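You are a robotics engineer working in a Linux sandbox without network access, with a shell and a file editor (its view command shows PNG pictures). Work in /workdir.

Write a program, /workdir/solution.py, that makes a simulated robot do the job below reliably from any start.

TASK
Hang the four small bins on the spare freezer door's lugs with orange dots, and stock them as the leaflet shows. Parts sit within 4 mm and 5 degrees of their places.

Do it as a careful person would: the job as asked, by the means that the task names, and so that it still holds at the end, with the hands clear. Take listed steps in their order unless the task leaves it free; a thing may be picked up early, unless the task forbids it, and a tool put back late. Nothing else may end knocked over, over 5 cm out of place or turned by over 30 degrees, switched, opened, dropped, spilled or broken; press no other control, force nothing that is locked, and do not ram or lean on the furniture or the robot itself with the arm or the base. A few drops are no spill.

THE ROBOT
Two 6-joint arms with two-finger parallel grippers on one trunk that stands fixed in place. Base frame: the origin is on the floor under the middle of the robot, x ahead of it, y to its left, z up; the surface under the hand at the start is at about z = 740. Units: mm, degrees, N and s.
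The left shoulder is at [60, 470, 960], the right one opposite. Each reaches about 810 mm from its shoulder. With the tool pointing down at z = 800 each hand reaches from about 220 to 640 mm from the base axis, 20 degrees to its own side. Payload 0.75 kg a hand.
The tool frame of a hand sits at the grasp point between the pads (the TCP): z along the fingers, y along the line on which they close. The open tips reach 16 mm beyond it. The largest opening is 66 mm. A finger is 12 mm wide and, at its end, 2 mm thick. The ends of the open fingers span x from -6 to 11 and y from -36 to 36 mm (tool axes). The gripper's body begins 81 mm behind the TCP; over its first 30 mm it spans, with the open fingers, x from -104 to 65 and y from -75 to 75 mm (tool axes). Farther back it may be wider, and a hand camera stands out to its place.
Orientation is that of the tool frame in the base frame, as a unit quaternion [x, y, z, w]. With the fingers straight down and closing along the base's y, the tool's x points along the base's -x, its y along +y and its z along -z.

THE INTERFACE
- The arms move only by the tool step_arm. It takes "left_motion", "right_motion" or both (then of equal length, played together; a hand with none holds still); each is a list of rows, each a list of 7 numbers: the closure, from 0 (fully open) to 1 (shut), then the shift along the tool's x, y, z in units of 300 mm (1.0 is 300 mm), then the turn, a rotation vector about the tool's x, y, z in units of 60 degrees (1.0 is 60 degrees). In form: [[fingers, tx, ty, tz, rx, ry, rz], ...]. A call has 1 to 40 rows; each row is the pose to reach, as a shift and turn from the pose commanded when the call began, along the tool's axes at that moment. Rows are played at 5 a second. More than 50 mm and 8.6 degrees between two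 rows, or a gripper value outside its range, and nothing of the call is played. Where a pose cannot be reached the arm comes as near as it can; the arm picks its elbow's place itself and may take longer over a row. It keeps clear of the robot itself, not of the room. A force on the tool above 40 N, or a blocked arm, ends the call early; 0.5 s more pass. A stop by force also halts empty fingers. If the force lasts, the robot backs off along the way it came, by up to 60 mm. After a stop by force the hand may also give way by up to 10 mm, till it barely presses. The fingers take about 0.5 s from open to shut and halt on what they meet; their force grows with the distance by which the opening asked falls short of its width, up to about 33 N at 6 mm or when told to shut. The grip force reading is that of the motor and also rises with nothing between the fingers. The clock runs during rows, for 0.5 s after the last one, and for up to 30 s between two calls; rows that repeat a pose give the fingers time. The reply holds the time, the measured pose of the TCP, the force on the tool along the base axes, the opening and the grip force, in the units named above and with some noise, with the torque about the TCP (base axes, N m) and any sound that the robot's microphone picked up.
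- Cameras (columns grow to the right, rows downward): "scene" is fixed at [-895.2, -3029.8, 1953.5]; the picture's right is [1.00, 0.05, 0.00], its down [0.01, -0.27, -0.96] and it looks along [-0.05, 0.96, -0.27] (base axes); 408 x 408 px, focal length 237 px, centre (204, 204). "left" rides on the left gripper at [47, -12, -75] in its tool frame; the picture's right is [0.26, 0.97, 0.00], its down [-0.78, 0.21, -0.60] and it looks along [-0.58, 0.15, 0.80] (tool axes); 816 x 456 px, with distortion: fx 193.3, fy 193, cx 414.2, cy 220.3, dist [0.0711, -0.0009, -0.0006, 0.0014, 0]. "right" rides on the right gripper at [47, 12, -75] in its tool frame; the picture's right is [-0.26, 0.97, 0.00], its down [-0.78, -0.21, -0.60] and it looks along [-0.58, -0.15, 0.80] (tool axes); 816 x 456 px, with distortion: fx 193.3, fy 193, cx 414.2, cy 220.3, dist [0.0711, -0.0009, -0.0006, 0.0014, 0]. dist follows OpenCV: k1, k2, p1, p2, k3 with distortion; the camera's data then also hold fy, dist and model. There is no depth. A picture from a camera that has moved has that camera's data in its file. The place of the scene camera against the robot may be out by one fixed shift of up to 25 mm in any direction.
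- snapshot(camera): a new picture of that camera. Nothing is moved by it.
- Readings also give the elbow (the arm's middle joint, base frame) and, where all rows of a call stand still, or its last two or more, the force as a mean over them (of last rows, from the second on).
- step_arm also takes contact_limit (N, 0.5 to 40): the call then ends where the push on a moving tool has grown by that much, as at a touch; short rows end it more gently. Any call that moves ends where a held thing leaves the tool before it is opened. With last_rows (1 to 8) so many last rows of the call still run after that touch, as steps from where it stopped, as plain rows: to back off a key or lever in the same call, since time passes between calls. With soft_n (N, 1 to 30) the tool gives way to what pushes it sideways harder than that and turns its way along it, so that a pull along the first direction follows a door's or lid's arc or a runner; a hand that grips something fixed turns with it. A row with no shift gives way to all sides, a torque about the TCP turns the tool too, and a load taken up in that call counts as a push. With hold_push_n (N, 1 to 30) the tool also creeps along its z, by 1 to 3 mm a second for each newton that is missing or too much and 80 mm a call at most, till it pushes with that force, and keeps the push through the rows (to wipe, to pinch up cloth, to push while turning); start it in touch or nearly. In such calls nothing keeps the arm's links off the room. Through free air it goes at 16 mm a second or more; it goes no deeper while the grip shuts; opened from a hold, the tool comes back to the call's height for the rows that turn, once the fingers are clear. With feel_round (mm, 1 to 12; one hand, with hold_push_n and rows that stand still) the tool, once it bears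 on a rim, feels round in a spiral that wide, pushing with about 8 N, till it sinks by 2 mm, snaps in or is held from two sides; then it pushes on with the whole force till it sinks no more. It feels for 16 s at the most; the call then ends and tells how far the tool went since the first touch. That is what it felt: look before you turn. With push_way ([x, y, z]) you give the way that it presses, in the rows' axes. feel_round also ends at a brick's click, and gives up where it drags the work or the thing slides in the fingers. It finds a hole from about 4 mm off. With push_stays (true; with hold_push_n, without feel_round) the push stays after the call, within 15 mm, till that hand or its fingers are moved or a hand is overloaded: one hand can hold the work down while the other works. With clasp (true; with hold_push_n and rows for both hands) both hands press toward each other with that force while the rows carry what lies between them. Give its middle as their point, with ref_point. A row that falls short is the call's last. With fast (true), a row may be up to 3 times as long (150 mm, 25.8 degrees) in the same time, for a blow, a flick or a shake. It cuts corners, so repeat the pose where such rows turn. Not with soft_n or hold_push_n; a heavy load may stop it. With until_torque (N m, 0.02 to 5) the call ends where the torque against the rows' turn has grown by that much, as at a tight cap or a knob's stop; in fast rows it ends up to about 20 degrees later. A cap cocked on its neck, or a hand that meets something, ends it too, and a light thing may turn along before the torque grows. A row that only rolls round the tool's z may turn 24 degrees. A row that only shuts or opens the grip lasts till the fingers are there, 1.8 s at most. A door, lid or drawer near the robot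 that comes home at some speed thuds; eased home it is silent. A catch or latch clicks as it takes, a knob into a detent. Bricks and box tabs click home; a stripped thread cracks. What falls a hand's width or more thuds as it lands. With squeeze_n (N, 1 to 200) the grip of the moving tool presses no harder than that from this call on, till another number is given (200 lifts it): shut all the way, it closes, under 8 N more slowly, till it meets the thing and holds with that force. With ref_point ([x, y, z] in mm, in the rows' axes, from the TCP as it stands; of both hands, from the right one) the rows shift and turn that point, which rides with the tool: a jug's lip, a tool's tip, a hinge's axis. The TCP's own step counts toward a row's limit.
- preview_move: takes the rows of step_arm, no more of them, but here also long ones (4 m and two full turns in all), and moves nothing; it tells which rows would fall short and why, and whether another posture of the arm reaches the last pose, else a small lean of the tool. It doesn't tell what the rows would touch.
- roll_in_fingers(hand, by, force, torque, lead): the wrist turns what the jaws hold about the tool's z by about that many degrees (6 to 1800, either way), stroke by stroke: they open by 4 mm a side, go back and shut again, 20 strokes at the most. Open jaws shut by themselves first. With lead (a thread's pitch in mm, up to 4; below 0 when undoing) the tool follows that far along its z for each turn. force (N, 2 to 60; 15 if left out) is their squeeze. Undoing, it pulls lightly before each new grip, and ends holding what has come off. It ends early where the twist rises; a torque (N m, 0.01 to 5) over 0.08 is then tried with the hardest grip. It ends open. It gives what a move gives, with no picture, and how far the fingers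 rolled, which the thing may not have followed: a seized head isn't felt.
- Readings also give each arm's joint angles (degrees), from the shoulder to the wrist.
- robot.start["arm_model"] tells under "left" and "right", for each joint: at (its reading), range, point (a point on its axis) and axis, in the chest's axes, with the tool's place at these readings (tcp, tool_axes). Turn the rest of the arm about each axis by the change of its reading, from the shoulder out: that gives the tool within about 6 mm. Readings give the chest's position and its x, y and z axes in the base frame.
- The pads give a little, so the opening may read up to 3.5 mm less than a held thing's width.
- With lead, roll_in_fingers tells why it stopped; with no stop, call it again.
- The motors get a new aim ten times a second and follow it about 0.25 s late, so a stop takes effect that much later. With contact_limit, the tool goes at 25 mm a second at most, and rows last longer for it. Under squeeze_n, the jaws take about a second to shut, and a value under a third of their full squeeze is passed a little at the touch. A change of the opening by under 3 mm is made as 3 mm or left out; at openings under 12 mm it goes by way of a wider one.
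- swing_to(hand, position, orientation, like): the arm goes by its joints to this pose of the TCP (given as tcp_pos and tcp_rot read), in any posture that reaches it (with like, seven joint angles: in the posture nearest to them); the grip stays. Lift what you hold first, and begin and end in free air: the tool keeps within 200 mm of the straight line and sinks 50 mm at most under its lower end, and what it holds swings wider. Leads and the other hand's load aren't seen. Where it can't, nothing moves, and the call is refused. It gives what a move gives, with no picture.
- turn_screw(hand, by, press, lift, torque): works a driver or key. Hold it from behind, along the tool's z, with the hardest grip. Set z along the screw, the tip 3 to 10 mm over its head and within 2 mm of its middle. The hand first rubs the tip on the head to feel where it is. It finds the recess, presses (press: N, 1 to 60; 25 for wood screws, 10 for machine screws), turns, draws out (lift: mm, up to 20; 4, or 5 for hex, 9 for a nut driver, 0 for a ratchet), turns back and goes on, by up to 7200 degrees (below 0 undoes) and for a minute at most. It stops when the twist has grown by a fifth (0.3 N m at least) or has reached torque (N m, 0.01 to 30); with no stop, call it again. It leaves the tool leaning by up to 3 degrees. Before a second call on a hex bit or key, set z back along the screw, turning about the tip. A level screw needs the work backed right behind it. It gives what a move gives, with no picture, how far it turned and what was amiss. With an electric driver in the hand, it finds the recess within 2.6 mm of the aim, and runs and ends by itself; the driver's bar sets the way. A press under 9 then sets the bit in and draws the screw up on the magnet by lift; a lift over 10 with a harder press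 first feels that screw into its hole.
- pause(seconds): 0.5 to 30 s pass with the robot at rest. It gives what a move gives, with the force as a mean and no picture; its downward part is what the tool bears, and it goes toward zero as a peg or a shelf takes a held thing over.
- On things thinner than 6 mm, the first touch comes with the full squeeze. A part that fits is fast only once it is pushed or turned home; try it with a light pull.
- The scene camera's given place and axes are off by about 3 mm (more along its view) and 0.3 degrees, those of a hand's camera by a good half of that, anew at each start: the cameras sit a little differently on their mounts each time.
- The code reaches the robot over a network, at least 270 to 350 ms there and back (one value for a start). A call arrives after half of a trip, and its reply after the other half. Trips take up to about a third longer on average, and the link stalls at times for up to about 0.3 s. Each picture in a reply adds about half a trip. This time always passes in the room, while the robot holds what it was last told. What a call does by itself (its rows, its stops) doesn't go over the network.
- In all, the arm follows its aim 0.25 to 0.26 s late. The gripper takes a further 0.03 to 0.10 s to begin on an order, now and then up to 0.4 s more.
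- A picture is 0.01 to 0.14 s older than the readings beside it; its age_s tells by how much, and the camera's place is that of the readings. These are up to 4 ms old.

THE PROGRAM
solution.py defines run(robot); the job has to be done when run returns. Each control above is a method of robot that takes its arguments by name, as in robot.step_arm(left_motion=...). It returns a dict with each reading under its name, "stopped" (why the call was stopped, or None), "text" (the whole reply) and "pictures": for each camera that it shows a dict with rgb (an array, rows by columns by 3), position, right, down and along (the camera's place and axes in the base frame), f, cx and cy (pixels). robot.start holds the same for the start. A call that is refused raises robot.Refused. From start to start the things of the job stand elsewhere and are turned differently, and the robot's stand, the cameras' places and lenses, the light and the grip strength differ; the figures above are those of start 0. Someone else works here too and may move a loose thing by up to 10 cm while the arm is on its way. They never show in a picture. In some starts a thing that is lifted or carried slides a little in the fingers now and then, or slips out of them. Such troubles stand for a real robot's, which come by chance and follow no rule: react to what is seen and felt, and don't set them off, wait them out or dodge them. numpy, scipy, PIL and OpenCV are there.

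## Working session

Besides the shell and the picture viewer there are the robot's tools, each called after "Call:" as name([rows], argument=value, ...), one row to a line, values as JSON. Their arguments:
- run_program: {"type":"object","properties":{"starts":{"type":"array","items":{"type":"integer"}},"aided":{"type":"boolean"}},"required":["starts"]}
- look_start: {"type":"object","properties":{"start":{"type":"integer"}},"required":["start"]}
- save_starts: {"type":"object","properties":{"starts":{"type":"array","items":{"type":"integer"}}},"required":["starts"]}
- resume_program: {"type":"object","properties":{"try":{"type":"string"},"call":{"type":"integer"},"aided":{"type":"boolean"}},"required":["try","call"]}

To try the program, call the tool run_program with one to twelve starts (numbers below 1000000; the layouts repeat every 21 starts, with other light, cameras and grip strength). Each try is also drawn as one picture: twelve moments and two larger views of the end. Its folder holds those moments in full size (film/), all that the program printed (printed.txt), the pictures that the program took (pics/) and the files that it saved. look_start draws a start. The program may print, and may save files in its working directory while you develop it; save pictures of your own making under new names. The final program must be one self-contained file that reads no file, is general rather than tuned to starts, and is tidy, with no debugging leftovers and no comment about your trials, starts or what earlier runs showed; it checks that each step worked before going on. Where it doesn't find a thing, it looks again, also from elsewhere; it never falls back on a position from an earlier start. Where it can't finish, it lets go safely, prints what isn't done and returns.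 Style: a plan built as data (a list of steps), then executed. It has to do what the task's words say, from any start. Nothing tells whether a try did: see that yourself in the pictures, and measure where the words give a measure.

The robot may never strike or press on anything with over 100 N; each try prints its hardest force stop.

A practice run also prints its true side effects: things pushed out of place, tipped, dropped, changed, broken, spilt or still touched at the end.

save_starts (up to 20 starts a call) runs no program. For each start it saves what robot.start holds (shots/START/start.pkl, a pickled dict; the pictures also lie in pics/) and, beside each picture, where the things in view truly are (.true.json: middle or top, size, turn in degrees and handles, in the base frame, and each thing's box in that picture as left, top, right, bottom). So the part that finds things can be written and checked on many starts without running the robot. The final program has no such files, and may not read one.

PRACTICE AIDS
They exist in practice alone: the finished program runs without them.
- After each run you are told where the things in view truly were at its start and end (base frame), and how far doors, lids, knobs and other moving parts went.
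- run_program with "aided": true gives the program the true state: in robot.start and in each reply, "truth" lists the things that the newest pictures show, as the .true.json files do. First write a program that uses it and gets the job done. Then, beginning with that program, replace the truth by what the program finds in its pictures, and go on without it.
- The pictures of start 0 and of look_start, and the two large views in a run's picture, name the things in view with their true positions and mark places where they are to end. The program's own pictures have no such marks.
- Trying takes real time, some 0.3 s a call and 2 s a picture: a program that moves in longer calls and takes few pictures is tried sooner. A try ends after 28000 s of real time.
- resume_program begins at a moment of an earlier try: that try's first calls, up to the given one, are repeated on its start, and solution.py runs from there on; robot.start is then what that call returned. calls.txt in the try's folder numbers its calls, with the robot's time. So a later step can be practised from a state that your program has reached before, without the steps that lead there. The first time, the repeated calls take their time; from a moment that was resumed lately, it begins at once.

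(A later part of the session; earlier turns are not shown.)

Call:
run_program(starts=[59,25,30,46,21,23,13,33,43,10,2,32], aided=true)

```text
start 59: the program ran to its end; ended at 346 s after 144 calls; force stops 0; side effects: none; picture: runs/057_start59/film.png
truly, at the start (base frame, mm): small door bin middle [397.0, 451.0, 774.0], turned -90.0 degrees; small door bin middle [397.0, 239.0, 774.0], turned -90.0 degrees; small door bin middle [503.0, 451.0, 774.0], turned -90.0 degrees; small door bin middle [503.0, 239.0, 774.0], turned -90.0 degrees; peach nectar can middle [399.0, 35.0, 793.0], turned -110.0 degrees; peach nectar can middle [399.0, -49.0, 793.0], turned -85.0 degrees; peach nectar can middle [399.0, -133.0, 793.0], turned -60.0 degrees; lemon ice carton middle [427.0, -227.0, 790.0], turned -60.0 degrees; lemon ice carton middle [462.0, -307.0, 786.0], turned 180.0 degrees; freeze pop box middle [499.0, -35.0, 793.0], turned -88.0 degrees; blue t-shirt middle [490.0, -495.0, 779.0], its own corners (two of the hem, then the upper outer ends) [[409.0, -490.0, 746.0], [485.0, -472.0, 745.0], [506.0, -593.0, 745.0], [429.0, -422.0, 747.0]], the middle of its top edge [582.0, -548.0, 746.0], 17% lying open; white tub middle [481.0, -505.0, 777.0], turned -90.0 degrees
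truly, at the end (base frame, mm): small door bin middle [397.0, 451.0, 774.0], turned -90.0 degrees; small door bin middle [627.0, 223.0, 1002.0], turned -90.0 degrees; small door bin middle [503.0, 451.0, 774.0], turned -90.0 degrees; small door bin middle [503.0, 239.0, 774.0], turned -90.0 degrees; peach nectar can middle [399.0, 35.0, 793.0], turned -110.0 degrees; peach nectar can middle [399.0, -49.0, 793.0], turned -85.0 degrees; peach nectar can middle [399.0, -133.0, 793.0], turned -60.0 degrees; lemon ice carton middle [427.0, -227.0, 790.0], turned -60.0 degrees; lemon ice carton middle [462.0, -307.0, 786.0], turned 180.0 degrees; freeze pop box middle [627.0, 223.0, 1025.0], turned -90.0 degrees; blue t-shirt middle [490.0, -495.0, 779.0], its own corners (two of the hem, then the upper outer ends) [[409.0, -490.0, 746.0], [485.0, -472.0, 745.0], [506.0, -593.0, 745.0], [429.0, -422.0, 747.0]], the middle of its top edge [582.0, -548.0, 746.0], 17% lying open; white tub middle [481.0, -505.0, 777.0], turned -90.0 degrees; bin tray middle [451.0, 345.0, 747.0], turned -90.0 degrees

start 25: the program ran to its end; ended at 341 s after 140 calls; force stops 0; side effects: none; picture: runs/057_start25/film.png
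truly, at the start (base frame, mm): small door bin middle [397.0, 451.0, 774.0], turned -90.0 degrees; small door bin middle [397.0, 239.0, 774.0], turned -90.0 degrees; small door bin middle [503.0, 451.0, 774.0], turned -90.0 degrees; small door bin middle [503.0, 239.0, 774.0], turned -90.0 degrees; peach nectar can middle [399.0, 35.0, 793.0], turned -110.0 degrees; peach nectar can middle [399.0, -49.0, 793.0], turned -85.0 degrees; peach nectar can middle [426.0, -127.0, 793.0], turned 5.0 degrees; lemon ice carton middle [399.0, -233.0, 790.0], turned -87.0 degrees; lemon ice carton middle [611.0, -202.0, 786.0], turned -120.0 degrees; freeze pop box middle [499.0, -35.0, 793.0], turned -88.0 degrees; blue t-shirt middle [490.0, -495.0, 779.0], its own corners (two of the hem, then the upper outer ends) [[409.0, -490.0, 746.0], [485.0, -472.0, 745.0], [506.0, -593.0, 745.0], [429.0, -422.0, 747.0]], the middle of its top edge [582.0, -548.0, 746.0], 17% lying open; white tub middle [481.0, -505.0, 777.0], turned -90.0 degrees
truly, at the end (base frame, mm): small door bin middle [397.0, 451.0, 774.0], turned -90.0 degrees; small door bin middle [627.0, 224.0, 1002.0], turned -90.0 degrees; small door bin middle [503.0, 451.0, 774.0], turned -90.0 degrees; small door bin middle [503.0, 239.0, 774.0], turned -90.0 degrees; peach nectar can middle [399.0, 35.0, 793.0], turned -110.0 degrees; peach nectar can middle [399.0, -49.0, 793.0], turned -85.0 degrees; peach nectar can middle [426.0, -127.0, 793.0], turned 5.0 degrees; lemon ice carton middle [399.0, -233.0, 790.0], turned -87.0 degrees; lemon ice carton middle [611.0, -202.0, 786.0], turned -120.0 degrees; freeze pop box middle [628.0, 224.0, 1025.0], turned -91.0 degrees; blue t-shirt middle [490.0, -495.0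, 779.0], its own corners (two of the hem, then the upper outer ends) [[409.0, -490.0, 746.0], [485.0, -472.0, 745.0], [506.0, -593.0, 745.0], [429.0, -422.0, 747.0]], the middle of its top edge [582.0, -548.0, 746.0], 17% lying open; white tub middle [481.0, -505.0, 777.0], turned -90.0 degrees; bin tray middle [451.0, 345.0, 747.0], turned -90.0 degrees

start 30: the program ran to its end; ended at 329 s after 136 calls; force stops 0; side effects: none; picture: runs/057_start30/film.png
truly, at the start (base frame, mm): small door bin middle [397.0, 451.0, 774.0], turned -90.0 degrees; small door bin middle [397.0, 239.0, 774.0], turned -90.0 degrees; small door bin middle [503.0, 451.0, 774.0], turned -90.0 degrees; small door bin middle [503.0, 239.0, 774.0], turned -90.0 degrees; peach nectar can middle [397.0, 40.0, 793.0], turned -112.0 degrees; peach nectar can middle [394.0, -44.0, 793.0], turned -87.0 degrees; peach nectar can middle [406.0, -126.0, 793.0], turned -159.0 degrees; lemon ice carton middle [388.0, -228.0, 790.0], turned -89.0 degrees; lemon ice carton middle [488.0, -207.0, 790.0], turned -94.0 degrees; freeze pop box middle [495.0, -33.0, 793.0], turned -90.0 degrees; blue t-shirt middle [490.0, -495.0, 779.0], its own corners (two of the hem, then the upper outer ends) [[409.0, -490.0, 746.0], [485.0, -472.0, 745.0], [506.0, -593.0, 745.0], [429.0, -422.0, 747.0]], the middle of its top edge [582.0, -548.0, 746.0], 17% lying open; white tub middle [481.0, -505.0, 777.0], turned -90.0 degrees
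truly, at the end (base frame, mm): small door bin middle [397.0, 451.0, 774.0], turned -90.0 degrees; small door bin middle [627.0, 223.0, 1002.0], turned -90.0 degrees; small door bin middle [503.0, 451.0, 774.0], turned -90.0 degrees; small door bin middle [503.0, 239.0, 774.0], turned -90.0 degrees; peach nectar can middle [397.0, 40.0, 793.0], turned -112.0 degrees; peach nectar can middle [394.0, -44.0, 793.0], turned -87.0 degrees; peach nectar can middle [406.0, -126.0, 793.0], turned -159.0 degrees; lemon ice carton middle [388.0, -228.0, 790.0], turned -89.0 degrees; lemon ice carton middle [488.0, -207.0, 790.0], turned -94.0 degrees; freeze pop box middle [627.0, 225.0, 1025.0], turned -90.0 degrees; blue t-shirt middle [490.0, -495.0, 779.0], its own corners (two of the hem, then the upper outer ends) [[409.0, -490.0, 746.0], [485.0, -472.0, 745.0], [506.0, -593.0, 745.0], [429.0, -422.0, 747.0]], the middle of its top edge [582.0, -548.0, 746.0], 17% lying open; white tub middle [481.0, -505.0, 777.0], turned -90.0 degrees; bin tray middle [451.0, 345.0, 747.0], turned -90.0 degrees

start 46: the program ran to its end; ended at 455 s after 183 calls; force stops 0; side effects: none; picture: runs/057_start46/film.png
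truly, at the start (base frame, mm): small door bin middle [397.0, 451.0, 774.0], turned -90.0 degrees; small door bin middle [397.0, 239.0, 774.0], turned -90.0 degrees; small door bin middle [503.0, 451.0, 774.0], turned -90.0 degrees; small door bin middle [503.0, 239.0, 774.0], turned -90.0 degrees; peach nectar can middle [399.0, 35.0, 793.0], turned -110.0 degrees; peach nectar can middle [399.0, -49.0, 793.0], turned -85.0 degrees; peach nectar can middle [426.0, -127.0, 793.0], turned 5.0 degrees; lemon ice carton middle [399.0, -233.0, 790.0], turned -87.0 degrees; lemon ice carton middle [611.0, -202.0, 786.0], turned -120.0 degrees; freeze pop box middle [499.0, -35.0, 793.0], turned -88.0 degrees; blue t-shirt middle [490.0, -495.0, 779.0], its own corners (two of the hem, then the upper outer ends) [[409.0, -490.0, 746.0], [485.0, -472.0, 745.0], [506.0, -593.0, 745.0], [429.0, -422.0, 747.0]], the middle of its top edge [582.0, -548.0, 746.0], 17% lying open; white tub middle [481.0, -505.0, 777.0], turned -90.0 degrees
truly, at the end (base frame, mm): small door bin middle [397.0, 451.0, 774.0], turned -90.0 degrees; small door bin middle [627.0, 222.0, 1002.0], turned -90.0 degrees; small door bin middle [503.0, 451.0, 774.0], turned -90.0 degrees; small door bin middle [503.0, 239.0, 774.0], turned -90.0 degrees; peach nectar can middle [399.0, 35.0, 793.0], turned -110.0 degrees; peach nectar can middle [399.0, -49.0, 793.0], turned -85.0 degrees; peach nectar can middle [426.0, -127.0, 793.0], turned 5.0 degrees; lemon ice carton middle [399.0, -233.0, 790.0], turned -87.0 degrees; lemon ice carton middle [611.0, -202.0, 786.0], turned -120.0 degrees; freeze pop box middle [627.0, 222.0, 1025.0], turned -90.0 degrees; blue t-shirt middle [490.0, -495.0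, 779.0], its own corners (two of the hem, then the upper outer ends) [[409.0, -490.0, 746.0], [485.0, -472.0, 745.0], [506.0, -593.0, 745.0], [429.0, -422.0, 747.0]], the middle of its top edge [582.0, -548.0, 746.0], 17% lying open; white tub middle [481.0, -505.0, 777.0], turned -90.0 degrees; bin tray middle [451.0, 345.0, 747.0], turned -90.0 degrees

start 21: the program ran to its end; ended at 294 s after 125 calls; force stops 0; side effects: none; picture: runs/057_start21/film.png
truly, at the start (base frame, mm): small door bin middle [397.0, 451.0, 774.0], turned -90.0 degrees; small door bin middle [397.0, 239.0, 774.0], turned -90.0 degrees; small door bin middle [503.0, 451.0, 774.0], turned -90.0 degrees; small door bin middle [503.0, 239.0, 774.0], turned -90.0 degrees; peach nectar can middle [399.0, 35.0, 793.0], turned -110.0 degrees; peach nectar can middle [399.0, -49.0, 793.0], turned -85.0 degrees; peach nectar can middle [410.0, -142.0, 793.0], turned 116.0 degrees; lemon ice carton middle [399.0, -233.0, 790.0], turned -87.0 degrees; lemon ice carton middle [475.0, -233.0, 790.0], turned 76.0 degrees; freeze pop box middle [499.0, -35.0, 793.0], turned -88.0 degrees; blue t-shirt middle [490.0, -495.0, 779.0], its own corners (two of the hem, then the upper outer ends) [[409.0, -490.0, 746.0], [485.0, -472.0, 745.0], [506.0, -593.0, 745.0], [429.0, -422.0, 747.0]], the middle of its top edge [582.0, -548.0, 746.0], 17% lying open; white tub middle [481.0, -505.0, 777.0], turned -90.0 degrees
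truly, at the end (base frame, mm): small door bin middle [627.0, 222.0, 1002.0], turned -90.0 degrees; small door bin middle [503.0, 239.0, 774.0], turned -90.0 degrees; peach nectar can middle [399.0, 35.0, 793.0], turned -110.0 degrees; peach nectar can middle [399.0, -49.0, 793.0], turned -85.0 degrees; peach nectar can middle [410.0, -142.0, 793.0], turned 116.0 degrees; lemon ice carton middle [399.0, -233.0, 790.0], turned -87.0 degrees; lemon ice carton middle [475.0, -233.0, 790.0], turned 76.0 degrees; freeze pop box middle [629.0, 222.0, 1025.0], turned -91.0 degrees; blue t-shirt middle [490.0, -495.0, 779.0], its own corners (two of the hem, then the upper outer ends) [[409.0, -490.0, 746.0], [485.0, -472.0, 745.0], [506.0, -593.0, 745.0], [429.0, -422.0, 747.0]], the middle of its top edge [582.0, -548.0, 746.0], 17% lying open; white tub middle [481.0, -505.0, 777.0], turned -90.0 degrees; bin tray middle [451.0, 345.0, 747.0], turned -90.0 degrees

start 23: the program ran to its end; ended at 296 s after 122 calls; force stops 0; side effects: none; picture: runs/057_start23/film.png
truly, at the start (base frame, mm): small door bin middle [397.0, 451.0, 774.0], turned -90.0 degrees; small door bin middle [397.0, 239.0, 774.0], turned -90.0 degrees; small door bin middle [503.0, 451.0, 774.0], turned -90.0 degrees; small door bin middle [503.0, 239.0, 774.0], turned -90.0 degrees; peach nectar can middle [399.0, 35.0, 793.0], turned -110.0 degrees; peach nectar can middle [399.0, -49.0, 793.0], turned -85.0 degrees; lemon ice carton middle [399.0, -233.0, 790.0], turned -87.0 degrees; lemon ice carton middle [488.0, -234.0, 790.0], turned 29.0 degrees; freeze pop box middle [499.0, -35.0, 793.0], turned -88.0 degrees; blue t-shirt middle [490.0, -495.0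, 779.0], its own corners (two of the hem, then the upper outer ends) [[409.0, -490.0, 746.0], [485.0, -472.0, 745.0], [506.0, -593.0, 745.0], [429.0, -422.0, 747.0]], the middle of its top edge [582.0, -548.0, 746.0], 17% lying open; white tub middle [481.0, -505.0, 777.0], turned -90.0 degrees
truly, at the end (base frame, mm): small door bin middle [627.0, 223.0, 1002.0], turned -90.0 degrees; small door bin middle [503.0, 239.0, 774.0], turned -90.0 degrees; peach nectar can middle [399.0, 35.0, 793.0], turned -110.0 degrees; peach nectar can middle [399.0, -49.0, 793.0], turned -85.0 degrees; peach nectar can middle [624.0, -194.0, 789.0], turned -89.0 degrees; lemon ice carton middle [399.0, -233.0, 790.0], turned -87.0 degrees; lemon ice carton middle [488.0, -234.0, 790.0], turned 29.0 degrees; freeze pop box middle [629.0, 224.0, 1025.0], turned -90.0 degrees; blue t-shirt middle [490.0, -495.0, 779.0], its own corners (two of the hem, then the upper outer ends) [[409.0, -490.0, 746.0], [485.0, -472.0, 745.0], [506.0, -593.0, 745.0], [429.0, -422.0, 747.0]], the middle of its top edge [582.0, -548.0, 746.0], 17% lying open; white tub middle [481.0, -505.0, 777.0], turned -90.0 degrees; bin tray middle [451.0, 345.0, 747.0], turned -90.0 degrees

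start 13: the program ran to its end; ended at 524 s after 201 calls; force stops 0; side effects: none; picture: runs/057_start13/film.png
truly, at the start (base frame, mm): small door bin middle [397.0, 451.0, 774.0], turned -90.0 degrees; small door bin middle [397.0, 239.0, 774.0], turned -90.0 degrees; small door bin middle [503.0, 451.0, 774.0], turned -90.0 degrees; small door bin middle [503.0, 239.0, 774.0], turned -90.0 degrees; peach nectar can middle [395.0, 33.0, 793.0], turned -110.0 degrees; peach nectar can middle [395.0, -51.0, 793.0], turned -85.0 degrees; peach nectar can middle [395.0, -135.0, 793.0], turned -60.0 degrees; lemon ice carton middle [411.0, -230.0, 790.0], turned -87.0 degrees; lemon ice carton middle [501.0, -237.0, 790.0], turned -162.0 degrees; freeze pop box middle [495.0, -37.0, 793.0], turned -88.0 degrees; blue t-shirt middle [490.0, -495.0, 779.0], its own corners (two of the hem, then the upper outer ends) [[409.0, -490.0, 746.0], [485.0, -472.0, 745.0], [506.0, -593.0, 745.0], [429.0, -422.0, 747.0]], the middle of its top edge [582.0, -548.0, 746.0], 17% lying open; white tub middle [481.0, -505.0, 777.0], turned -90.0 degrees
truly, at the end (base frame, mm): small door bin middle [397.0, 451.0, 774.0], turned -90.0 degrees; small door bin middle [627.0, 222.0, 1002.0], turned -90.0 degrees; small door bin middle [503.0, 451.0, 774.0], turned -90.0 degrees; small door bin middle [503.0, 239.0, 774.0], turned -90.0 degrees; peach nectar can middle [395.0, 33.0, 793.0], turned -110.0 degrees; peach nectar can middle [395.0, -51.0, 793.0], turned -85.0 degrees; peach nectar can middle [395.0, -135.0, 793.0], turned -60.0 degrees; lemon ice carton middle [411.0, -230.0, 790.0], turned -87.0 degrees; lemon ice carton middle [501.0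, -237.0, 790.0], turned -162.0 degrees; freeze pop box middle [628.0, 222.0, 1025.0], turned -90.0 degrees; blue t-shirt middle [490.0, -495.0, 779.0], its own corners (two of the hem, then the upper outer ends) [[409.0, -490.0, 746.0], [485.0, -472.0, 745.0], [506.0, -593.0, 745.0], [429.0, -422.0, 747.0]], the middle of its top edge [582.0, -548.0, 746.0], 17% lying open; white tub middle [481.0, -505.0, 777.0], turned -90.0 degrees; bin tray middle [451.0, 345.0, 747.0], turned -90.0 degrees

start 33: the program ran to its end; ended at 390 s after 165 calls; force stops 0; side effects: none; picture: runs/057_start33/film.png
truly, at the start (base frame, mm): small door bin middle [395.0, 442.0, 774.0], turned -90.0 degrees; small door bin middle [393.0, 230.0, 774.0], turned -90.0 degrees; small door bin middle [501.0, 441.0, 774.0], turned -90.0 degrees; small door bin middle [499.0, 229.0, 774.0], turned -90.0 degrees; peach nectar can middle [400.0, 16.0, 793.0], turned -168.0 degrees; peach nectar can middle [382.0, -78.0, 793.0], turned -90.0 degrees; peach nectar can middle [633.0, -237.0, 789.0], turned -174.0 degrees; lemon ice carton middle [378.0, -217.0, 790.0], turned 159.0 degrees; lemon ice carton middle [462.0, -268.0, 790.0], turned 75.0 degrees; freeze pop box middle [483.0, -73.0, 793.0], turned -93.0 degrees; blue t-shirt middle [490.0, -495.0, 779.0], its own corners (two of the hem, then the upper outer ends) [[409.0, -490.0, 746.0], [485.0, -472.0, 745.0], [506.0, -593.0, 745.0], [429.0, -422.0, 747.0]], the middle of its top edge [582.0, -548.0, 746.0], 17% lying open; white tub middle [481.0, -505.0, 777.0], turned -90.0 degrees
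truly, at the end (base frame, mm): small door bin middle [395.0, 442.0, 774.0], turned -90.0 degrees; small door bin middle [627.0, 224.0, 1002.0], turned -90.0 degrees; small door bin middle [501.0, 441.0, 774.0], turned -90.0 degrees; small door bin middle [499.0, 229.0, 774.0], turned -90.0 degrees; peach nectar can middle [400.0, 16.0, 793.0], turned -168.0 degrees; peach nectar can middle [382.0, -78.0, 793.0], turned -90.0 degrees; peach nectar can middle [633.0, -237.0, 789.0], turned -174.0 degrees; lemon ice carton middle [378.0, -217.0, 790.0], turned 159.0 degrees; lemon ice carton middle [462.0, -268.0, 790.0], turned 75.0 degrees; freeze pop box middle [642.0, 221.0, 1025.0], turned -90.0 degrees; spare freezer door middle [685.0, 116.0, 981.0], turned -90.0 degrees; blue t-shirt middle [490.0, -495.0, 779.0], its own corners (two of the hem, then the upper outer ends) [[409.0, -490.0, 746.0], [485.0, -472.0, 745.0], [506.0, -593.0, 745.0], [429.0, -422.0, 747.0]], the middle of its top edge [582.0, -548.0, 746.0], 17% lying open; white tub middle [481.0, -505.0, 777.0], turned -90.0 degrees; bin tray middle [448.0, 335.0, 747.0], turned -90.0 degrees
7,9: job.perform(PLAN[k])
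                  ~~~~~~~~~~~^^^^^^^^^
  File "solution.py", line 1988, in perform
    q0(self,step)
    ~~^^^^^^^^^^^
  File "solution.py", line 1824, in perform
    raise Trouble(f"could not {step.words}")
<run_path>.Trouble: could not stand the box in the upper left bin

start 43: the program ran to its end; ended at 468 s after 175 calls; force stops 0; side effects: none; picture: runs/057_start43/film.png
truly, at the start (base frame, mm): small door bin middle [397.0, 451.0, 774.0], turned -90.0 degrees; small door bin middle [397.0, 239.0, 774.0], turned -90.0 degrees; small door bin middle [503.0, 451.0, 774.0], turned -90.0 degrees; small door bin middle [503.0, 239.0, 774.0], turned -90.0 degrees; peach nectar can middle [399.0, 35.0, 793.0], turned -110.0 degrees; peach nectar can middle [399.0, -49.0, 793.0], turned -85.0 degrees; peach nectar can middle [399.0, -133.0, 793.0], turned -60.0 degrees; lemon ice carton middle [399.0, -233.0, 790.0], turned -87.0 degrees; lemon ice carton middle [484.0, -243.0, 790.0], turned 25.0 degrees; freeze pop box middle [499.0, -35.0, 793.0], turned -88.0 degrees; blue t-shirt middle [490.0, -495.0, 779.0], its own corners (two of the hem, then the upper outer ends) [[409.0, -490.0, 746.0], [485.0, -472.0, 745.0], [506.0, -593.0, 745.0], [429.0, -422.0, 747.0]], the middle of its top edge [582.0, -548.0, 746.0], 17% lying open; white tub middle [481.0, -505.0, 777.0], turned -90.0 degrees
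truly, at the end (base frame, mm): small door bin middle [398.0, 206.0, 779.0], turned -89.0 degrees; small door bin middle [627.0, 222.0, 1002.0], turned -90.0 degrees; peach nectar can middle [399.0, 35.0, 793.0], turned -110.0 degrees; peach nectar can middle [399.0, -49.0, 793.0], turned -85.0 degrees; peach nectar can middle [399.0, -133.0, 793.0], turned -60.0 degrees; lemon ice carton middle [399.0, -233.0, 790.0], turned -87.0 degrees; lemon ice carton middle [484.0, -243.0, 790.0], turned 25.0 degrees; freeze pop box middle [627.0, 223.0, 1025.0], turned -90.0 degrees; blue t-shirt middle [490.0, -495.0, 779.0], its own corners (two of the hem, then the upper outer ends) [[409.0, -490.0, 746.0], [485.0, -472.0, 745.0], [506.0, -593.0, 745.0], [429.0, -422.0, 747.0]], the middle of its top edge [582.0, -548.0, 746.0], 17% lying open; white tub middle [481.0, -505.0, 777.0], turned -90.0 degrees; bin tray middle [451.0, 345.0, 747.0], turned -90.0 degrees

start 10: the program ran to its end; ended at 556 s after 202 calls; force stops 0; side effects: none; picture: runs/057_start10/film.png
truly, at the start (base frame, mm): small door bin middle [397.0, 501.0, 774.0], turned -90.0 degrees; small door bin middle [397.0, 289.0, 774.0], turned -90.0 degrees; small door bin middle [503.0, 501.0, 774.0], turned -90.0 degrees; small door bin middle [503.0, 289.0, 774.0], turned -90.0 degrees; peach nectar can middle [399.0, 85.0, 793.0], turned -110.0 degrees; peach nectar can middle [399.0, 1.0, 793.0], turned -85.0 degrees; peach nectar can middle [522.0, -121.0, 793.0], turned 84.0 degrees; lemon ice carton middle [399.0, -183.0, 790.0], turned -87.0 degrees; lemon ice carton middle [393.0, -264.0, 786.0], turned -4.0 degrees; freeze pop box middle [499.0, 15.0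, 793.0], turned -88.0 degrees; blue t-shirt middle [490.0, -445.0, 779.0], its own corners (two of the hem, then the upper outer ends) [[409.0, -440.0, 746.0], [485.0, -422.0, 745.0], [506.0, -543.0, 745.0], [429.0, -372.0, 747.0]], the middle of its top edge [582.0, -498.0, 746.0], 17% lying open; white tub middle [481.0, -455.0, 777.0], turned -90.0 degrees
truly, at the end (base frame, mm): small door bin middle [397.0, 501.0, 774.0], turned -90.0 degrees; small door bin middle [397.0, 289.0, 774.0], turned -90.0 degrees; small door bin middle [503.0, 501.0, 774.0], turned -90.0 degrees; small door bin middle [627.0, 272.0, 1002.0], turned -90.0 degrees; peach nectar can middle [399.0, 85.0, 793.0], turned -110.0 degrees; peach nectar can middle [399.0, 1.0, 793.0], turned -85.0 degrees; peach nectar can middle [522.0, -121.0, 793.0], turned 84.0 degrees; lemon ice carton middle [399.0, -183.0, 790.0], turned -87.0 degrees; lemon ice carton middle [393.0, -264.0, 786.0], turned -4.0 degrees; freeze pop box middle [628.0, 274.0, 1025.0], turned -90.0 degrees; blue t-shirt middle [490.0, -445.0, 779.0], its own corners (two of the hem, then the upper outer ends) [[409.0, -440.0, 746.0], [485.0, -422.0, 745.0], [506.0, -543.0, 745.0], [429.0, -372.0, 747.0]], the middle of its top edge [582.0, -498.0, 746.0], 17% lying open; white tub middle [481.0, -455.0, 777.0], turned -90.0 degrees; bin tray middle [451.0, 395.0, 747.0], turned -90.0 degrees

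start 2: the program ran to its end; ended at 345 s after 142 calls; force stops 0; side effects: none; picture: runs/057_start2/film.png
truly, at the start (base frame, mm): small door bin middle [397.0, 451.0, 774.0], turned -90.0 degrees; small door bin middle [397.0, 239.0, 774.0], turned -90.0 degrees; small door bin middle [503.0, 451.0, 774.0], turned -90.0 degrees; small door bin middle [503.0, 239.0, 774.0], turned -90.0 degrees; peach nectar can middle [399.0, 35.0, 793.0], turned -110.0 degrees; peach nectar can middle [399.0, -49.0, 793.0], turned -85.0 degrees; peach nectar can middle [624.0, -194.0, 789.0], turned -89.0 degrees; lemon ice carton middle [399.0, -233.0, 790.0], turned -87.0 degrees; lemon ice carton middle [488.0, -234.0, 790.0], turned 29.0 degrees; freeze pop box middle [499.0, -35.0, 793.0], turned -88.0 degrees; blue t-shirt middle [490.0, -495.0, 779.0], its own corners (two of the hem, then the upper outer ends) [[409.0, -490.0, 746.0], [485.0, -472.0, 745.0], [506.0, -593.0, 745.0], [429.0, -422.0, 747.0]], the middle of its top edge [582.0, -548.0, 746.0], 17% lying open; white tub middle [481.0, -505.0, 777.0], turned -90.0 degrees
truly, at the end (base frame, mm): small door bin middle [397.0, 451.0, 774.0], turned -90.0 degrees; small door bin middle [627.0, 222.0, 1002.0], turned -90.0 degrees; small door bin middle [503.0, 451.0, 774.0], turned -90.0 degrees; small door bin middle [503.0, 239.0, 774.0], turned -90.0 degrees; peach nectar can middle [399.0, 35.0, 793.0], turned -110.0 degrees; peach nectar can middle [399.0, -49.0, 793.0], turned -85.0 degrees; peach nectar can middle [624.0, -194.0, 789.0], turned -89.0 degrees; lemon ice carton middle [399.0, -233.0, 790.0], turned -87.0 degrees; lemon ice carton middle [488.0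, -234.0, 790.0], turned 29.0 degrees; freeze pop box middle [627.0, 222.0, 1025.0], turned -90.0 degrees; blue t-shirt middle [490.0, -495.0, 779.0], its own corners (two of the hem, then the upper outer ends) [[409.0, -490.0, 746.0], [485.0, -472.0, 745.0], [506.0, -593.0, 745.0], [429.0, -422.0, 747.0]], the middle of its top edge [582.0, -548.0, 746.0], 17% lying open; white tub middle [481.0, -505.0, 777.0], turned -90.0 degrees; bin tray middle [451.0, 345.0, 747.0], turned -90.0 degrees

start 32: the program ran to its end; ended at 1207 s after 428 calls; force stops 0; side effects: none; picture: runs/057_start32/film.png
truly, at the start (base frame, mm): small door bin middle [397.0, 451.0, 774.0], turned -90.0 degrees; small door bin middle [397.0, 239.0, 774.0], turned -90.0 degrees; small door bin middle [503.0, 451.0, 774.0], turned -90.0 degrees; small door bin middle [503.0, 239.0, 774.0], turned -90.0 degrees; peach nectar can middle [399.0, 35.0, 793.0], turned -110.0 degrees; peach nectar can middle [399.0, -49.0, 793.0], turned -85.0 degrees; peach nectar can middle [382.0, -139.0, 793.0], turned -137.0 degrees; lemon ice carton middle [496.0, -239.0, 790.0], turned -126.0 degrees; freeze pop box middle [499.0, -35.0, 793.0], turned -88.0 degrees; blue t-shirt middle [490.0, -495.0, 779.0], its own corners (two of the hem, then the upper outer ends) [[409.0, -490.0, 746.0], [485.0, -472.0, 745.0], [506.0, -593.0, 745.0], [429.0, -422.0, 747.0]], the middle of its top edge [582.0, -548.0, 746.0], 17% lying open; white tub middle [481.0, -505.0, 777.0], turned -90.0 degrees
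truly, at the end (base frame, mm): small door bin middle [399.0, 449.0, 774.0], turned -89.0 degrees; small door bin middle [380.0, 171.0, 795.0], turned -84.0 degrees; small door bin middle [627.0, 222.0, 1002.0], turned -90.0 degrees; small door bin middle [583.0, 142.0, 782.0], turned -115.0 degrees; peach nectar can middle [399.0, 35.0, 793.0], turned -110.0 degrees; peach nectar can middle [399.0, -49.0, 793.0], turned -85.0 degrees; peach nectar can middle [382.0, -139.0, 793.0], turned -137.0 degrees; lemon ice carton middle [496.0, -239.0, 790.0], turned -126.0 degrees; freeze pop box middle [628.0, 224.0, 1025.0], turned -90.0 degrees; blue t-shirt middle [490.0, -495.0, 779.0], its own corners (two of the hem, then the upper outer ends) [[409.0, -490.0, 746.0], [485.0, -472.0, 745.0], [506.0, -593.0, 745.0], [429.0, -422.0, 747.0]], the middle of its top edge [582.0, -548.0, 746.0], 17% lying open; white tub middle [481.0, -505.0, 777.0], turned -90.0 degrees; bin tray middle [455.0, 344.0, 747.0], turned -89.0 degrees
```

```bash
cd /workdir; for r in 33; do echo == $r; sed 's/ c0\.[0-9]*//; s/  */ /g' runs/057_start$r/log.txt | awk '/stand the box/{f=1} f' | cut -c1-170 | head -50; done
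```

```text
== 33
# stand the box in the upper left bin t230 call96
 move left v6.0 from[483. -73.] hd-3 tcp[ -4. 3. 102.] z[ 0.2 -0.6 -0.7] x[ 0.2 0.8 -0.6]
 99 pick true[483. -73. 793.] yaw-3 tilt0/0 err[-0.8 0.7 1.5] dyaw0.3 tilt0.0 e0.84 n96 op66.0 d1.2
 103 pick true[483. -73. 793.] yaw-3 tilt0/0 err[-0.5 0.7 0.8] dyaw-0.1 tilt0.2 e0.82 n47 op66.0 d0.8
 settle 3 tries miss 0.7 [-0.5 -0.1 0.6] bias [-0. 0.1 -0.2 -0. 0.1 0.2]
 109 pick true[483. -74. 819.] yaw-3 tilt3/4 err[-1.7 0.8 0.8] dyaw0.1 tilt1.2 e0.83 n36 op45.4 d1.3
 112 carry true[424. 253. 822.] yaw0 tilt1/1 err[-1.6 0.8 0.6] dyaw-0.3 tilt0.1 e0.80 n38 op45.4 d0.3
 118 check true[423. 251. 793.] yaw0 tilt0/0 err[0. 1. 1.2] dyaw0.4 tilt0.0 e0.83 n94 op65.4 d2.8
 move left v-0.5 from[423. 252.] hd0 tcp[-2. -1. 99.] z[ 0.2 -0.1 -1. ] x[-0. -1. 0.1]
 122 pick true[423. 251. 793.] yaw0 tilt0/0 err[0.4 0.3 0.9] dyaw0.6 tilt0.0 e0.88 n88 op65.4 d0.8
 124 pick true[423. 251. 793.] yaw0 tilt0/0 err[0.7 0.5 0.5] dyaw0.4 tilt0.2 e0.93 n81 op65.4 d0.6
 settle 3 tries miss 0.3 [0.1 0.3 0.1] bias [ 0.1 -0.1 0.1 -0.1 -0.1 -0. ]
 130 pick true[426. 251. 816.] yaw0 tilt3/3 err[0.2 0. 0.4] dyaw0.3 tilt2.7 e0.89 n73 op45.1 d2.7
 133 carry true[ 560. 223. 1098.] yaw-1 tilt29/10 err[-0.3 0.3 0.1] dyaw0.3 tilt28.5 e0.92 n73 op44.5 d2.9
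 138 set_down true[ 616. 224. 1040.] yaw0 tilt20/11 err[ 0.6 0.3 -0.5] dyaw0.0 tilt19.9 e0.92 n73 op44.3 d0.3
 144 set_down true[ 616. 225. 1028.] yaw1 tilt18/10 err[-0.1 0.6 -0. ] dyaw-0.7 tilt17.6 e0.92 n72 op44.2 d0.4
 146 set_down true[ 619. 224. 1034.] yaw0 tilt24/12 err[0. 0.2 0.1] dyaw0.0 tilt23.2 e0.93 n73 op43.6 d4.0
 settle 3 tries miss 0.6 [-0.2 0.3 -0.8] bias [ 0. 0.2 -0.5 -0.1 0.7 0.1]
 153 set_down true[ 615. 226. 1029.] yaw0 tilt22/11 err[0.1 0.9 0.4] dyaw-0.2 tilt21.7 e0.89 n73 op43.3 d0.8
 156 set_down true[ 617. 222. 1040.] yaw0 tilt24/13 err[-0. 1.1 -0.4] dyaw-0.1 tilt23.6 e0.92 n73 op43.3 d0.6
 160 set_down true[ 618. 220. 1029.] yaw0 tilt22/10 err[ 0.2 1.3 -0.1] dyaw0.1 tilt21.7 e0.89 n73 op43.3 d0.7
 down true[ 618. 220. 1029.] yaw0 tilt22/10 err[ 0.2 1.3 -0.1] dyaw0.1 tilt21.7 j3 29
 open true[ 625. 220. 1028.] yaw0 tilt15/8 err[-3.6 -0.5 -0.7] dyaw0.1 tilt22.2 j3 30
 165 check true[ 642. 221. 1025.] yaw0 tilt0/0 err[-0.5 0.2 0.6] dyaw0.2 tilt0.2 e0.86 n129 op65.3 d3.4
To stand the box in the upper left bin: no fingertip reaches the box.
To stand the box in the upper left bin: no fingertip reaches the box.
To stand the box in the upper left bin: no fingertip reaches the box.
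To stand the box in the upper left bin: no fingertip reaches the box.
To stand the box in the upper left bin: no fingertip reaches the box.
To stand the box in the upper left bin: no fingertip reaches the box.
Traceback (most recent call last):
 File "solution.py", line 2041, in run
 for k in 7,9: job.perform(PLAN[k])
 ~~~~~~~~~~~^^^^^^^^^
 File "solution.py", line 1988, in perform
 q0(self,step)
 ~~^^^^^^^^^^^
 File "solution.py", line 1824, in perform
 raise Trouble(f"could not {step.words}")
<run_path>.Trouble: could not stand the box in the upper left bin

end t 389.8 [inf, inf, inf, inf, inf, inf, inf, np.float64(1.4), inf, np.float64(14.3)]
```

```bash
cd /workdir; for r in 32 43; do echo == $r; sed 's/ c0\.[0-9]*//; s/  */ /g' runs/057_start$r/log.txt | awk '/# stand the box/{exit} 1' | cut -c1-170 | head -90; done
```

```text
== 32
gauge [ 0. -2. 0.] door [685.0, 116.0, 981.0] levels [[0, 4], [1, 5]]
 find 25 views 10 things 27s
# hang the upper left bin t122 call55
 move left v-7.6 from[397. 239.] hd0 tcp[-11. -87. 62.] z[ 0.8 0. -0.6] x[-0.6 0. -0.8]
 61 pick true[397. 239. 774.] yaw0 tilt0/0 err[ 0.2 -0.4 -0.4] dyaw-0.0 tilt0.0 e0.82 n325 op23.9 d1.0
 66 pick true[398. 238. 774.] yaw0 tilt0/0 err[-0.7 -0.9 -0.2] dyaw-0.6 tilt0.2 e0.81 n103 op2.3 d1.5
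 68 pick true[397. 240. 799.] yaw0 tilt1/2 err[-0.2 -1.6 -0.2] dyaw-0.6 tilt0.6 e0.79 n105 op2.3 d1.2
 STOP step_arm stopped in row 10 (left hand): the held thing left the tool; the commanded pose is now the measured one
 TEXT 70 ['stopped in row 10 (left hand): the held thing left the tool; the commanded pose is now the measured one']
To hang the upper left bin: the left arm was stopped: stopped in row 10 (left hand): the held thing left the tool; the commanded pose is now the measured one.
 WATCH 74 bin [482. 180. 834.] -105.0 0 86
 find 7 views 9 things 11s
 find 14 views 9 things 10s
 find 21 views 9 things 12s
 move left v-5.7 from[503. 239.] hd0 tcp[-17. -87. 61.] z[ 0.7 0. -0.7] x[0.7 0. 0.7]
 WATCH 123 bin [433. 166. 819.] -75.0 31 111
 123 pick true[505. 239. 774.] yaw1 tilt0/0 err[ 0.4 -1.1 -0.2] dyaw0.3 tilt0.0 e0.65 n144 op23.9 d2.5
 settle 6 tries miss 15.4 [ 2.6 -7.7 18.7] bias [-0.9 0.9 0.9 0.9 -0.5 0.3]
To hang the upper left bin: the fingers missed the bin.
 WATCH 138 bin [403. 169. 791.] -77.0 85 125
 WATCH 138 bin [518. 242. 774.] -86.0 0 13
 find 7 views 9 things 11s
 find 14 views 9 things 12s
 find 21 views 9 things 12s
 move left v-5.5 from[518. 242.] hd4 tcp[-17. -87. 61.] z[ 0.7 0. -0.7] x[0.7 0. 0.7]
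 187 pick true[518. 242. 774.] yaw4 tilt0/0 err[-0.4 -0.8 -0.5] dyaw-0.3 tilt0.0 e0.85 n142 op23.9 d1.7
 settle 6 tries miss 5.9 [ 2.4 -1.5 7.4] bias [ 0.6 0.9 0.8 0.4 -0.2 -0.4]
 WATCH 197 bin [409. 173. 800.] -82.0 61 131
 197 pick true[517. 239. 774.] yaw4 tilt0/0 err[-0.1 0.4 0.1] dyaw-0.3 tilt0.1 e0.79 n54 op2.1 d2.0
 WATCH 199 bin [393. 174. 793.] -84.0 80 135
 199 pick true[511. 238. 789.] yaw3 tilt2/7 err[0.9 0.9 2.9] dyaw-0.1 tilt0.6 e0.83 n56 op2.1 d1.4
 STOP step_arm stopped in row 9 (left hand): the held thing left the tool; the commanded pose is now the measured one
 TEXT 201 ['stopped in row 9 (left hand): the held thing left the tool; the commanded pose is now the measured one']
To hang the upper left bin: the left arm was stopped: stopped in row 9 (left hand): the held thing left the tool; the commanded pose is now the measured one.
 WATCH 205 bin [560. 141. 784.] -67.0 0 109
 find 7 views 8 things 11s
 find 14 views 8 things 13s
 find 21 views 8 things 13s
 move left v8.2 from[505. 451.] hd1 tcp[-14. -87. 57.] z[ 0.3 0. -0.9] x[0.9 0. 0.3]
 254 pick true[505. 451. 774.] yaw1 tilt0/0 err[-0. -0.3 -0.4] dyaw0.1 tilt0.0 e0.83 n111 op23.9 d1.0
 257 pick true[505. 451. 774.] yaw1 tilt0/0 err[-0.4 -0.2 -0.9] dyaw0.9 tilt0.1 e0.68 n52 op2.3 d0.8
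 259 pick true[506. 450. 800.] yaw1 tilt1/2 err[-1.1 0.1 -2.2] dyaw1.4 tilt1.4 e0.66 n54 op2.3 d1.1
 WATCH 262 bin [473. 220. 837.] -72.0 26 12
 WATCH 262 bin [558. 143. 787.] -68.0 5 123
 262 carry true[473. 220. 837.] yaw18 tilt26/34 err[ -2.4 -2.7 -10.5] dyaw2.7 tilt20.2 e0.79 n61 op2.3 d18.0
 WATCH 264 bin [477. 228. 833.] -73.0 26 14
 WATCH 264 bin [576. 145. 784.] -79.0 0 135
 264 carry true[477. 228. 833.] yaw17 tilt26/33 err[ -0.6 -1.4 -10.9] dyaw1.3 tilt11.7 e0.74 n63 op2.3 d10.5
 WATCH 266 bin [392. 173. 793.] -84.0 82 98
 WATCH 266 bin [470. 231. 833.] -72.0 16 11
 WATCH 266 bin [571. 147. 789.] -79.0 10 128
 266 carry true[470. 231. 833.] yaw18 tilt16/21 err[-2.7 -2.6 -9.3] dyaw1.4 tilt1.6 e0.67 n63 op2.3 d1.0
 settle 6 tries miss 1.3 [ 0.2 0.9 -1.9] bias [-0.1 0.3 0.4 -0.2 -0.1 -0. ]
 WATCH 278 bin [491. 254. 774.] -79.0 0 28
 WATCH 278 bin [584. 142. 782.] -115.0 9 152
 278 check true[491. 254. 774.] yaw11 tilt0/0 err[-23.8 -15.5 0.6] dyaw9.0 tilt0.0 FAILED op18.4 
To hang the upper left bin: the bin is not where it should be.
 find 7 views 8 things 12s
 find 14 views 8 things 12s
 find 21 views 8 things 16s
 move left v-5.5 from[491. 254.] hd11 tcp[-17. -87. 61.] z[ 0.7 0. -0.7] x[0.7 0. 0.7]
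 331 pick true[491. 254. 774.] yaw11 tilt0/0 err[ 0.4 -0.7 -0.3] dyaw-0.2 tilt0.0 e0.87 n141 op23.9 d1.2
 settle 1 tries miss 1.6 [ 1.1 -1. 1.2] bias [-0.1 -0.2 0.2 0. -0.1 0.1]
 settle 6 tries miss 1.1 [ 0.5 -0.7 0.8] bias [ 0.7 0.6 0.5 0.7 -0.3 0. ]
 WATCH 341 bin [390. 172. 798.] -85.0 64 132
 341 pick true[491. 252. 774.] yaw11 tilt0/0 err[-0.1 0.6 0.2] dyaw-0.1 tilt0.1 e0.84 n55 op2.3 d1.0
 WATCH 343 bin [380. 171. 795.] -84.0 77 132
 343 pick true[486. 248. 793.] yaw11 tilt1/4 err[-0.5 0.5 0.7] dyaw-0.1 tilt2.0 e0.84 n55 op2.3 d1.4
 346 carry true[ 576. 217. 1022.] yaw-1 tilt1/2 err[-0.9 1.5 1.8] dyaw0.5 tilt0.6 e0.86 n54 op2.3 d0.9
 settle 6 tries miss 1.1 [-0.3 -0.2 -0.9] bias [ 0.3 -0.1 0.4 -0. -0.3 -0.2]
 356 hang true[ 602. 221. 1022.] yaw0 tilt2/3 err[-0.6 1.3 2.1] dyaw-0.1 tilt0.6 e0.76 n54 op2.3 d0.5
 360 hang true[ 623. 222. 1021.] yaw0 tilt1/3 err[-0. 0.9 1.4] dyaw-0.2 tilt0.4 e0.75 n55 op2.3 d0.5
 368 check true[ 628. 222. 1002.] yaw0 tilt1/1 err[-0.2 0. 0.2] dyaw-0.1 tilt1.0 e0.83 n142 op12.2 d1.9
== 43
gauge [ 0. 10. 0.] door [685.0, 116.0, 981.0] levels [[0, 4], [1, 5]]
 find 25 views 10 things 27s
# hang the upper left bin t124 call55
 move left v-7.6 from[397. 239.] hd0 tcp[-11. -87. 62.] z[ 0.8 0. -0.6] x[-0.6 0. -0.8]
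 61 pick true[397. 239. 774.] yaw0 tilt0/0 err[-0. -0.3 -0.5] dyaw-0.0 tilt0.0 e0.79 n326 op23.9 d1.2
 settle 0 tries miss 1.7 [-0.5 1.6 0.1] bias [ 0.1 -0.1 -0. -0. -0. 0.2]
 66 pick true[397. 239. 774.] yaw0 tilt0/0 err[-0.1 -1.4 -0.4] dyaw-0.3 tilt0.2 e0.80 n109 op2.1 d1.1
 68 pick true[398. 238. 799.] yaw0 tilt1/4 err[-0.4 -1.2 -0.9] dyaw0.0 tilt1.1 e0.79 n109 op2.1 d0.9
 STOP step_arm stopped in row 11 (left hand): the held thing left the tool; the commanded pose is now the measured one
 TEXT 69 ['stopped in row 11 (left hand): the held thing left the tool; the commanded pose is now the measured one']
To hang the upper left bin: the left arm was stopped: stopped in row 11 (left hand): the held thing left the tool; the commanded pose is now the measured one.
 WATCH 74 bin [398. 206. 779.] -89.0 4 36
 find 7 views 9 things 12s
 find 14 views 9 things 11s
 find 21 views 9 things 13s
 move left v-5.7 from[504. 239.] hd0 tcp[-17. -87. 61.] z[ 0.7 0. -0.7] x[0.7 0. 0.7]
 123 pick true[503. 239. 774.] yaw0 tilt0/0 err[ 0.4 -0.7 -0.7] dyaw0.1 tilt0.0 e0.86 n140 op23.9 d1.5
 settle 0 tries miss 2.0 [-1.5 1.3 0.4] bias [-0.1 -0.1 -0.1 0.2 0. -0.1]
 126 pick true[503. 238. 774.] yaw1 tilt0/0 err[-0. -0.3 -0.1] dyaw-0.3 tilt0.1 e0.77 n51 op2.1 d1.0
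 128 pick true[503. 238. 799.] yaw1 tilt1/3 err[-0.7 -0.8 1.1] dyaw0.0 tilt1.7 e0.85 n51 op2.1 d1.7
 131 carry true[ 577. 225. 1021.] yaw0 tilt2/3 err[-1.2 -0.1 2. ] dyaw0.2 tilt1.1 e0.82 n50 op2.3 d1.2
 135 hang true[ 604. 221. 1014.] yaw0 tilt1/5 err[-2.8 0.8 5.9] dyaw-0.4 tilt4.3 e0.79 n46 op2.3 d4.5
 138 hang true[ 625. 224. 1015.] yaw0 tilt4/8 err[-2.2 -0.4 3.7] dyaw0.2 tilt0.5 e0.73 n50 op2.3 d1.8
 145 check true[ 627. 222. 1002.] yaw0 tilt1/2 err[ 0.6 -1.1 -0.7] dyaw0.1 tilt1.6 e0.82 n137 op12.2 d2.6
```

```bash
cd /workdir/runs; for d in 057*; do echo "== $d $(awk '/stand the box/{f=1} f' $d/log.txt | grep -E ' set_down ' | sed 's/.*true\[ *//; s/\] yaw.*tilt\([0-9]*\)\/.*op/ t\1 op/; s/ d[0-9.]*$//; s/\. */ /g' | tr '\n' '|')"; awk '/stand the box/{f=1} f' $d/log.txt | grep -E 'check true|shove left|draw|To stand|settle 6' | sed 's/ err.*//; s/bias.*//; s/  */ /g; s/ z \[.*stroke/ stroke/' | tr '\n' ';' | cut -c1-600; echo; done
```

```text
== 057_start10 617 272 1036 t17 op44 6|616 273 1030 t16 op44 6|
To stand the box in the upper left bin: the left arm was stopped: stopped in row 13 (left hand): the held thing left the tool; the commanded pose is now the measured one.; 182 check true[ 632. 273. 1025.] yaw0 tilt2/2; shove left v2.7 cost2.0 stroke [-5.3 -1. 0. ]; draw [-4.8 -0.2 -0. ] press14 calls3 made [-4.7 0.6 -2.2]; 198 check true[ 628. 274. 1025.] yaw0 tilt2/1;

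== 057_start13 618 222 1036 t18 op45 1|618 219 1028 t16 op45 1|
To stand the box in the upper left bin: the left arm was stopped: stopped in row 12 (left hand): the held thing left the tool; the commanded pose is now the measured one.; settle 6 tries miss 1.5 [ 0.9 -0.2 3. ] ; 183 check true[ 634. 219. 1025.] yaw0 tilt2/2; shove left v0.9 cost2.0 stroke [-6.7 2.2 0. ]; draw [-6.6 2.2 -0. ] press14 calls3 made [-6.5 1.9 -1.8]; 197 check true[ 628. 222. 1025.] yaw0 tilt2/1;

== 057_start2 617 222 1037 t17 op45 8|616 223 1029 t16 op45 8|
 119 check true[ 630. 224. 1025.] yaw0 tilt2/1; shove left v5.1 cost2.0 stroke [-3. -1.9 0. ]; draw [-2.5 -1.3 -0. ] press14 calls6 made [-1.8 -1.6 -2.2]; 138 check true[ 627. 222. 1025.] yaw0 tilt2/1;

== 057_start21 616 222 1035 t19 op45 9|615 223 1028 t16 op45 6|
 121 check true[ 629. 222. 1025.] yaw-1 tilt2/2;

== 057_start23 619 223 1037 t18 op44 5|616 224 1030 t16 op44 5|
 settle 6 tries miss 2.8 [ 2.9 -0.2 -0.6] ; 118 check true[ 629. 224. 1025.] yaw0 tilt2/2;

== 057_start25 617 224 1036 t18 op45 1|619 223 1028 t16 op44 9|
 settle 6 tries miss 0.7 [ 0.3 -0.1 0.6] ; 122 check true[ 633. 223. 1025.] yaw0 tilt2/2; shove left v0.2 cost2.0 stroke [-7. 0. 0.]; draw [-6.7 0.2 0. ] press14 calls3 made [-5.6 0.5 -1.1]; 136 check true[ 628. 224. 1025.] yaw-1 tilt2/1;

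== 057_start30 617 222 1035 t18 op44 4|615 224 1028 t16 op44 4|
 112 check true[ 631. 224. 1025.] yaw0 tilt2/2; shove left v3.3 cost2.0 stroke [-4.5 -0.6 0. ]; settle 6 tries miss 2.1 [0.2 0.7 2.7] ; draw [-3.3 -0.9 -0. ] press14 calls3 made [-4.2 -0.3 -2.2]; 132 check true[ 627. 225. 1025.] yaw0 tilt2/1;

== 057_start32 620 222 1037 t21 op43 7|619 221 1029 t19 op43 7|618 223 1038 t19 op43 7|618 224 1028 t18 op43 7|
 settle 6 tries miss 2.2 [-1.9 0.4 1.5] ; 407 check true[ 637. 224. 1025.] yaw0 tilt2/2; shove left v-6.6 cost8.0 stroke [-7. -0.3 0. ]; draw [-10.2 -2.1 -0. ] press14 calls4 made [-8.7 -1.1 -2.9]; 424 check true[ 628. 224. 1025.] yaw0 tilt2/1;

== 057_start33 616 224 1040 t20 op44 3|616 225 1028 t18 op44 2|619 224 1034 t24 op43 6|615 226 1029 t22 op43 3|617 222 1040 t24 op43 3|618 220 1029 t22 op43 3|
 118 check true[423. 251. 793.] yaw0 tilt0/0; 165 check true[ 642. 221. 1025.] yaw0 tilt0/0;To stand the box in the upper left bin: no fingertip reaches the box.;To stand the box in the upper left bin: no fingertip reaches the box.;To stand the box in the upper left bin: no fingertip reaches the box.;To stand the box in the upper left bin: no fingertip reaches the box.;To stand the box in the upper left bin: no fingertip reaches the box.;To stand the box in the upper left bin: no fingertip reaches the box.;

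== 057_start43 618 222 1038 t17 op46 0|615 223 1028 t15 op45 8|
 171 check true[ 627. 223. 1025.] yaw0 tilt2/1;

== 057_start46 618 222 1038 t19 op45 2|616 221 1028 t15 op45 1|
 settle 6 tries miss 1.0 [ 0.3 -0.6 1. ] ; 162 check true[ 631. 221. 1025.] yaw0 tilt2/2; shove left v3.7 cost2.0 stroke [-4. 0.7 0. ]; draw [-4.3 1.1 -0. ] press14 calls3 made [-4.8 1.5 -2.4]; 179 check true[ 627. 222. 1025.] yaw0 tilt2/1;

== 057_start59 618 223 1034 t18 op45 2|618 224 1028 t16 op44 9|
 121 check true[ 633. 224. 1025.] yaw0 tilt2/2; shove left v2.6 cost2.0 stroke [-6.5 -2.7 0. ]; draw [-6.2 -2.6 0. ] press14 calls4 made [-7.8 0.5 -0.3]; 140 check true[ 627. 223. 1025.] yaw0 tilt2/1;
```

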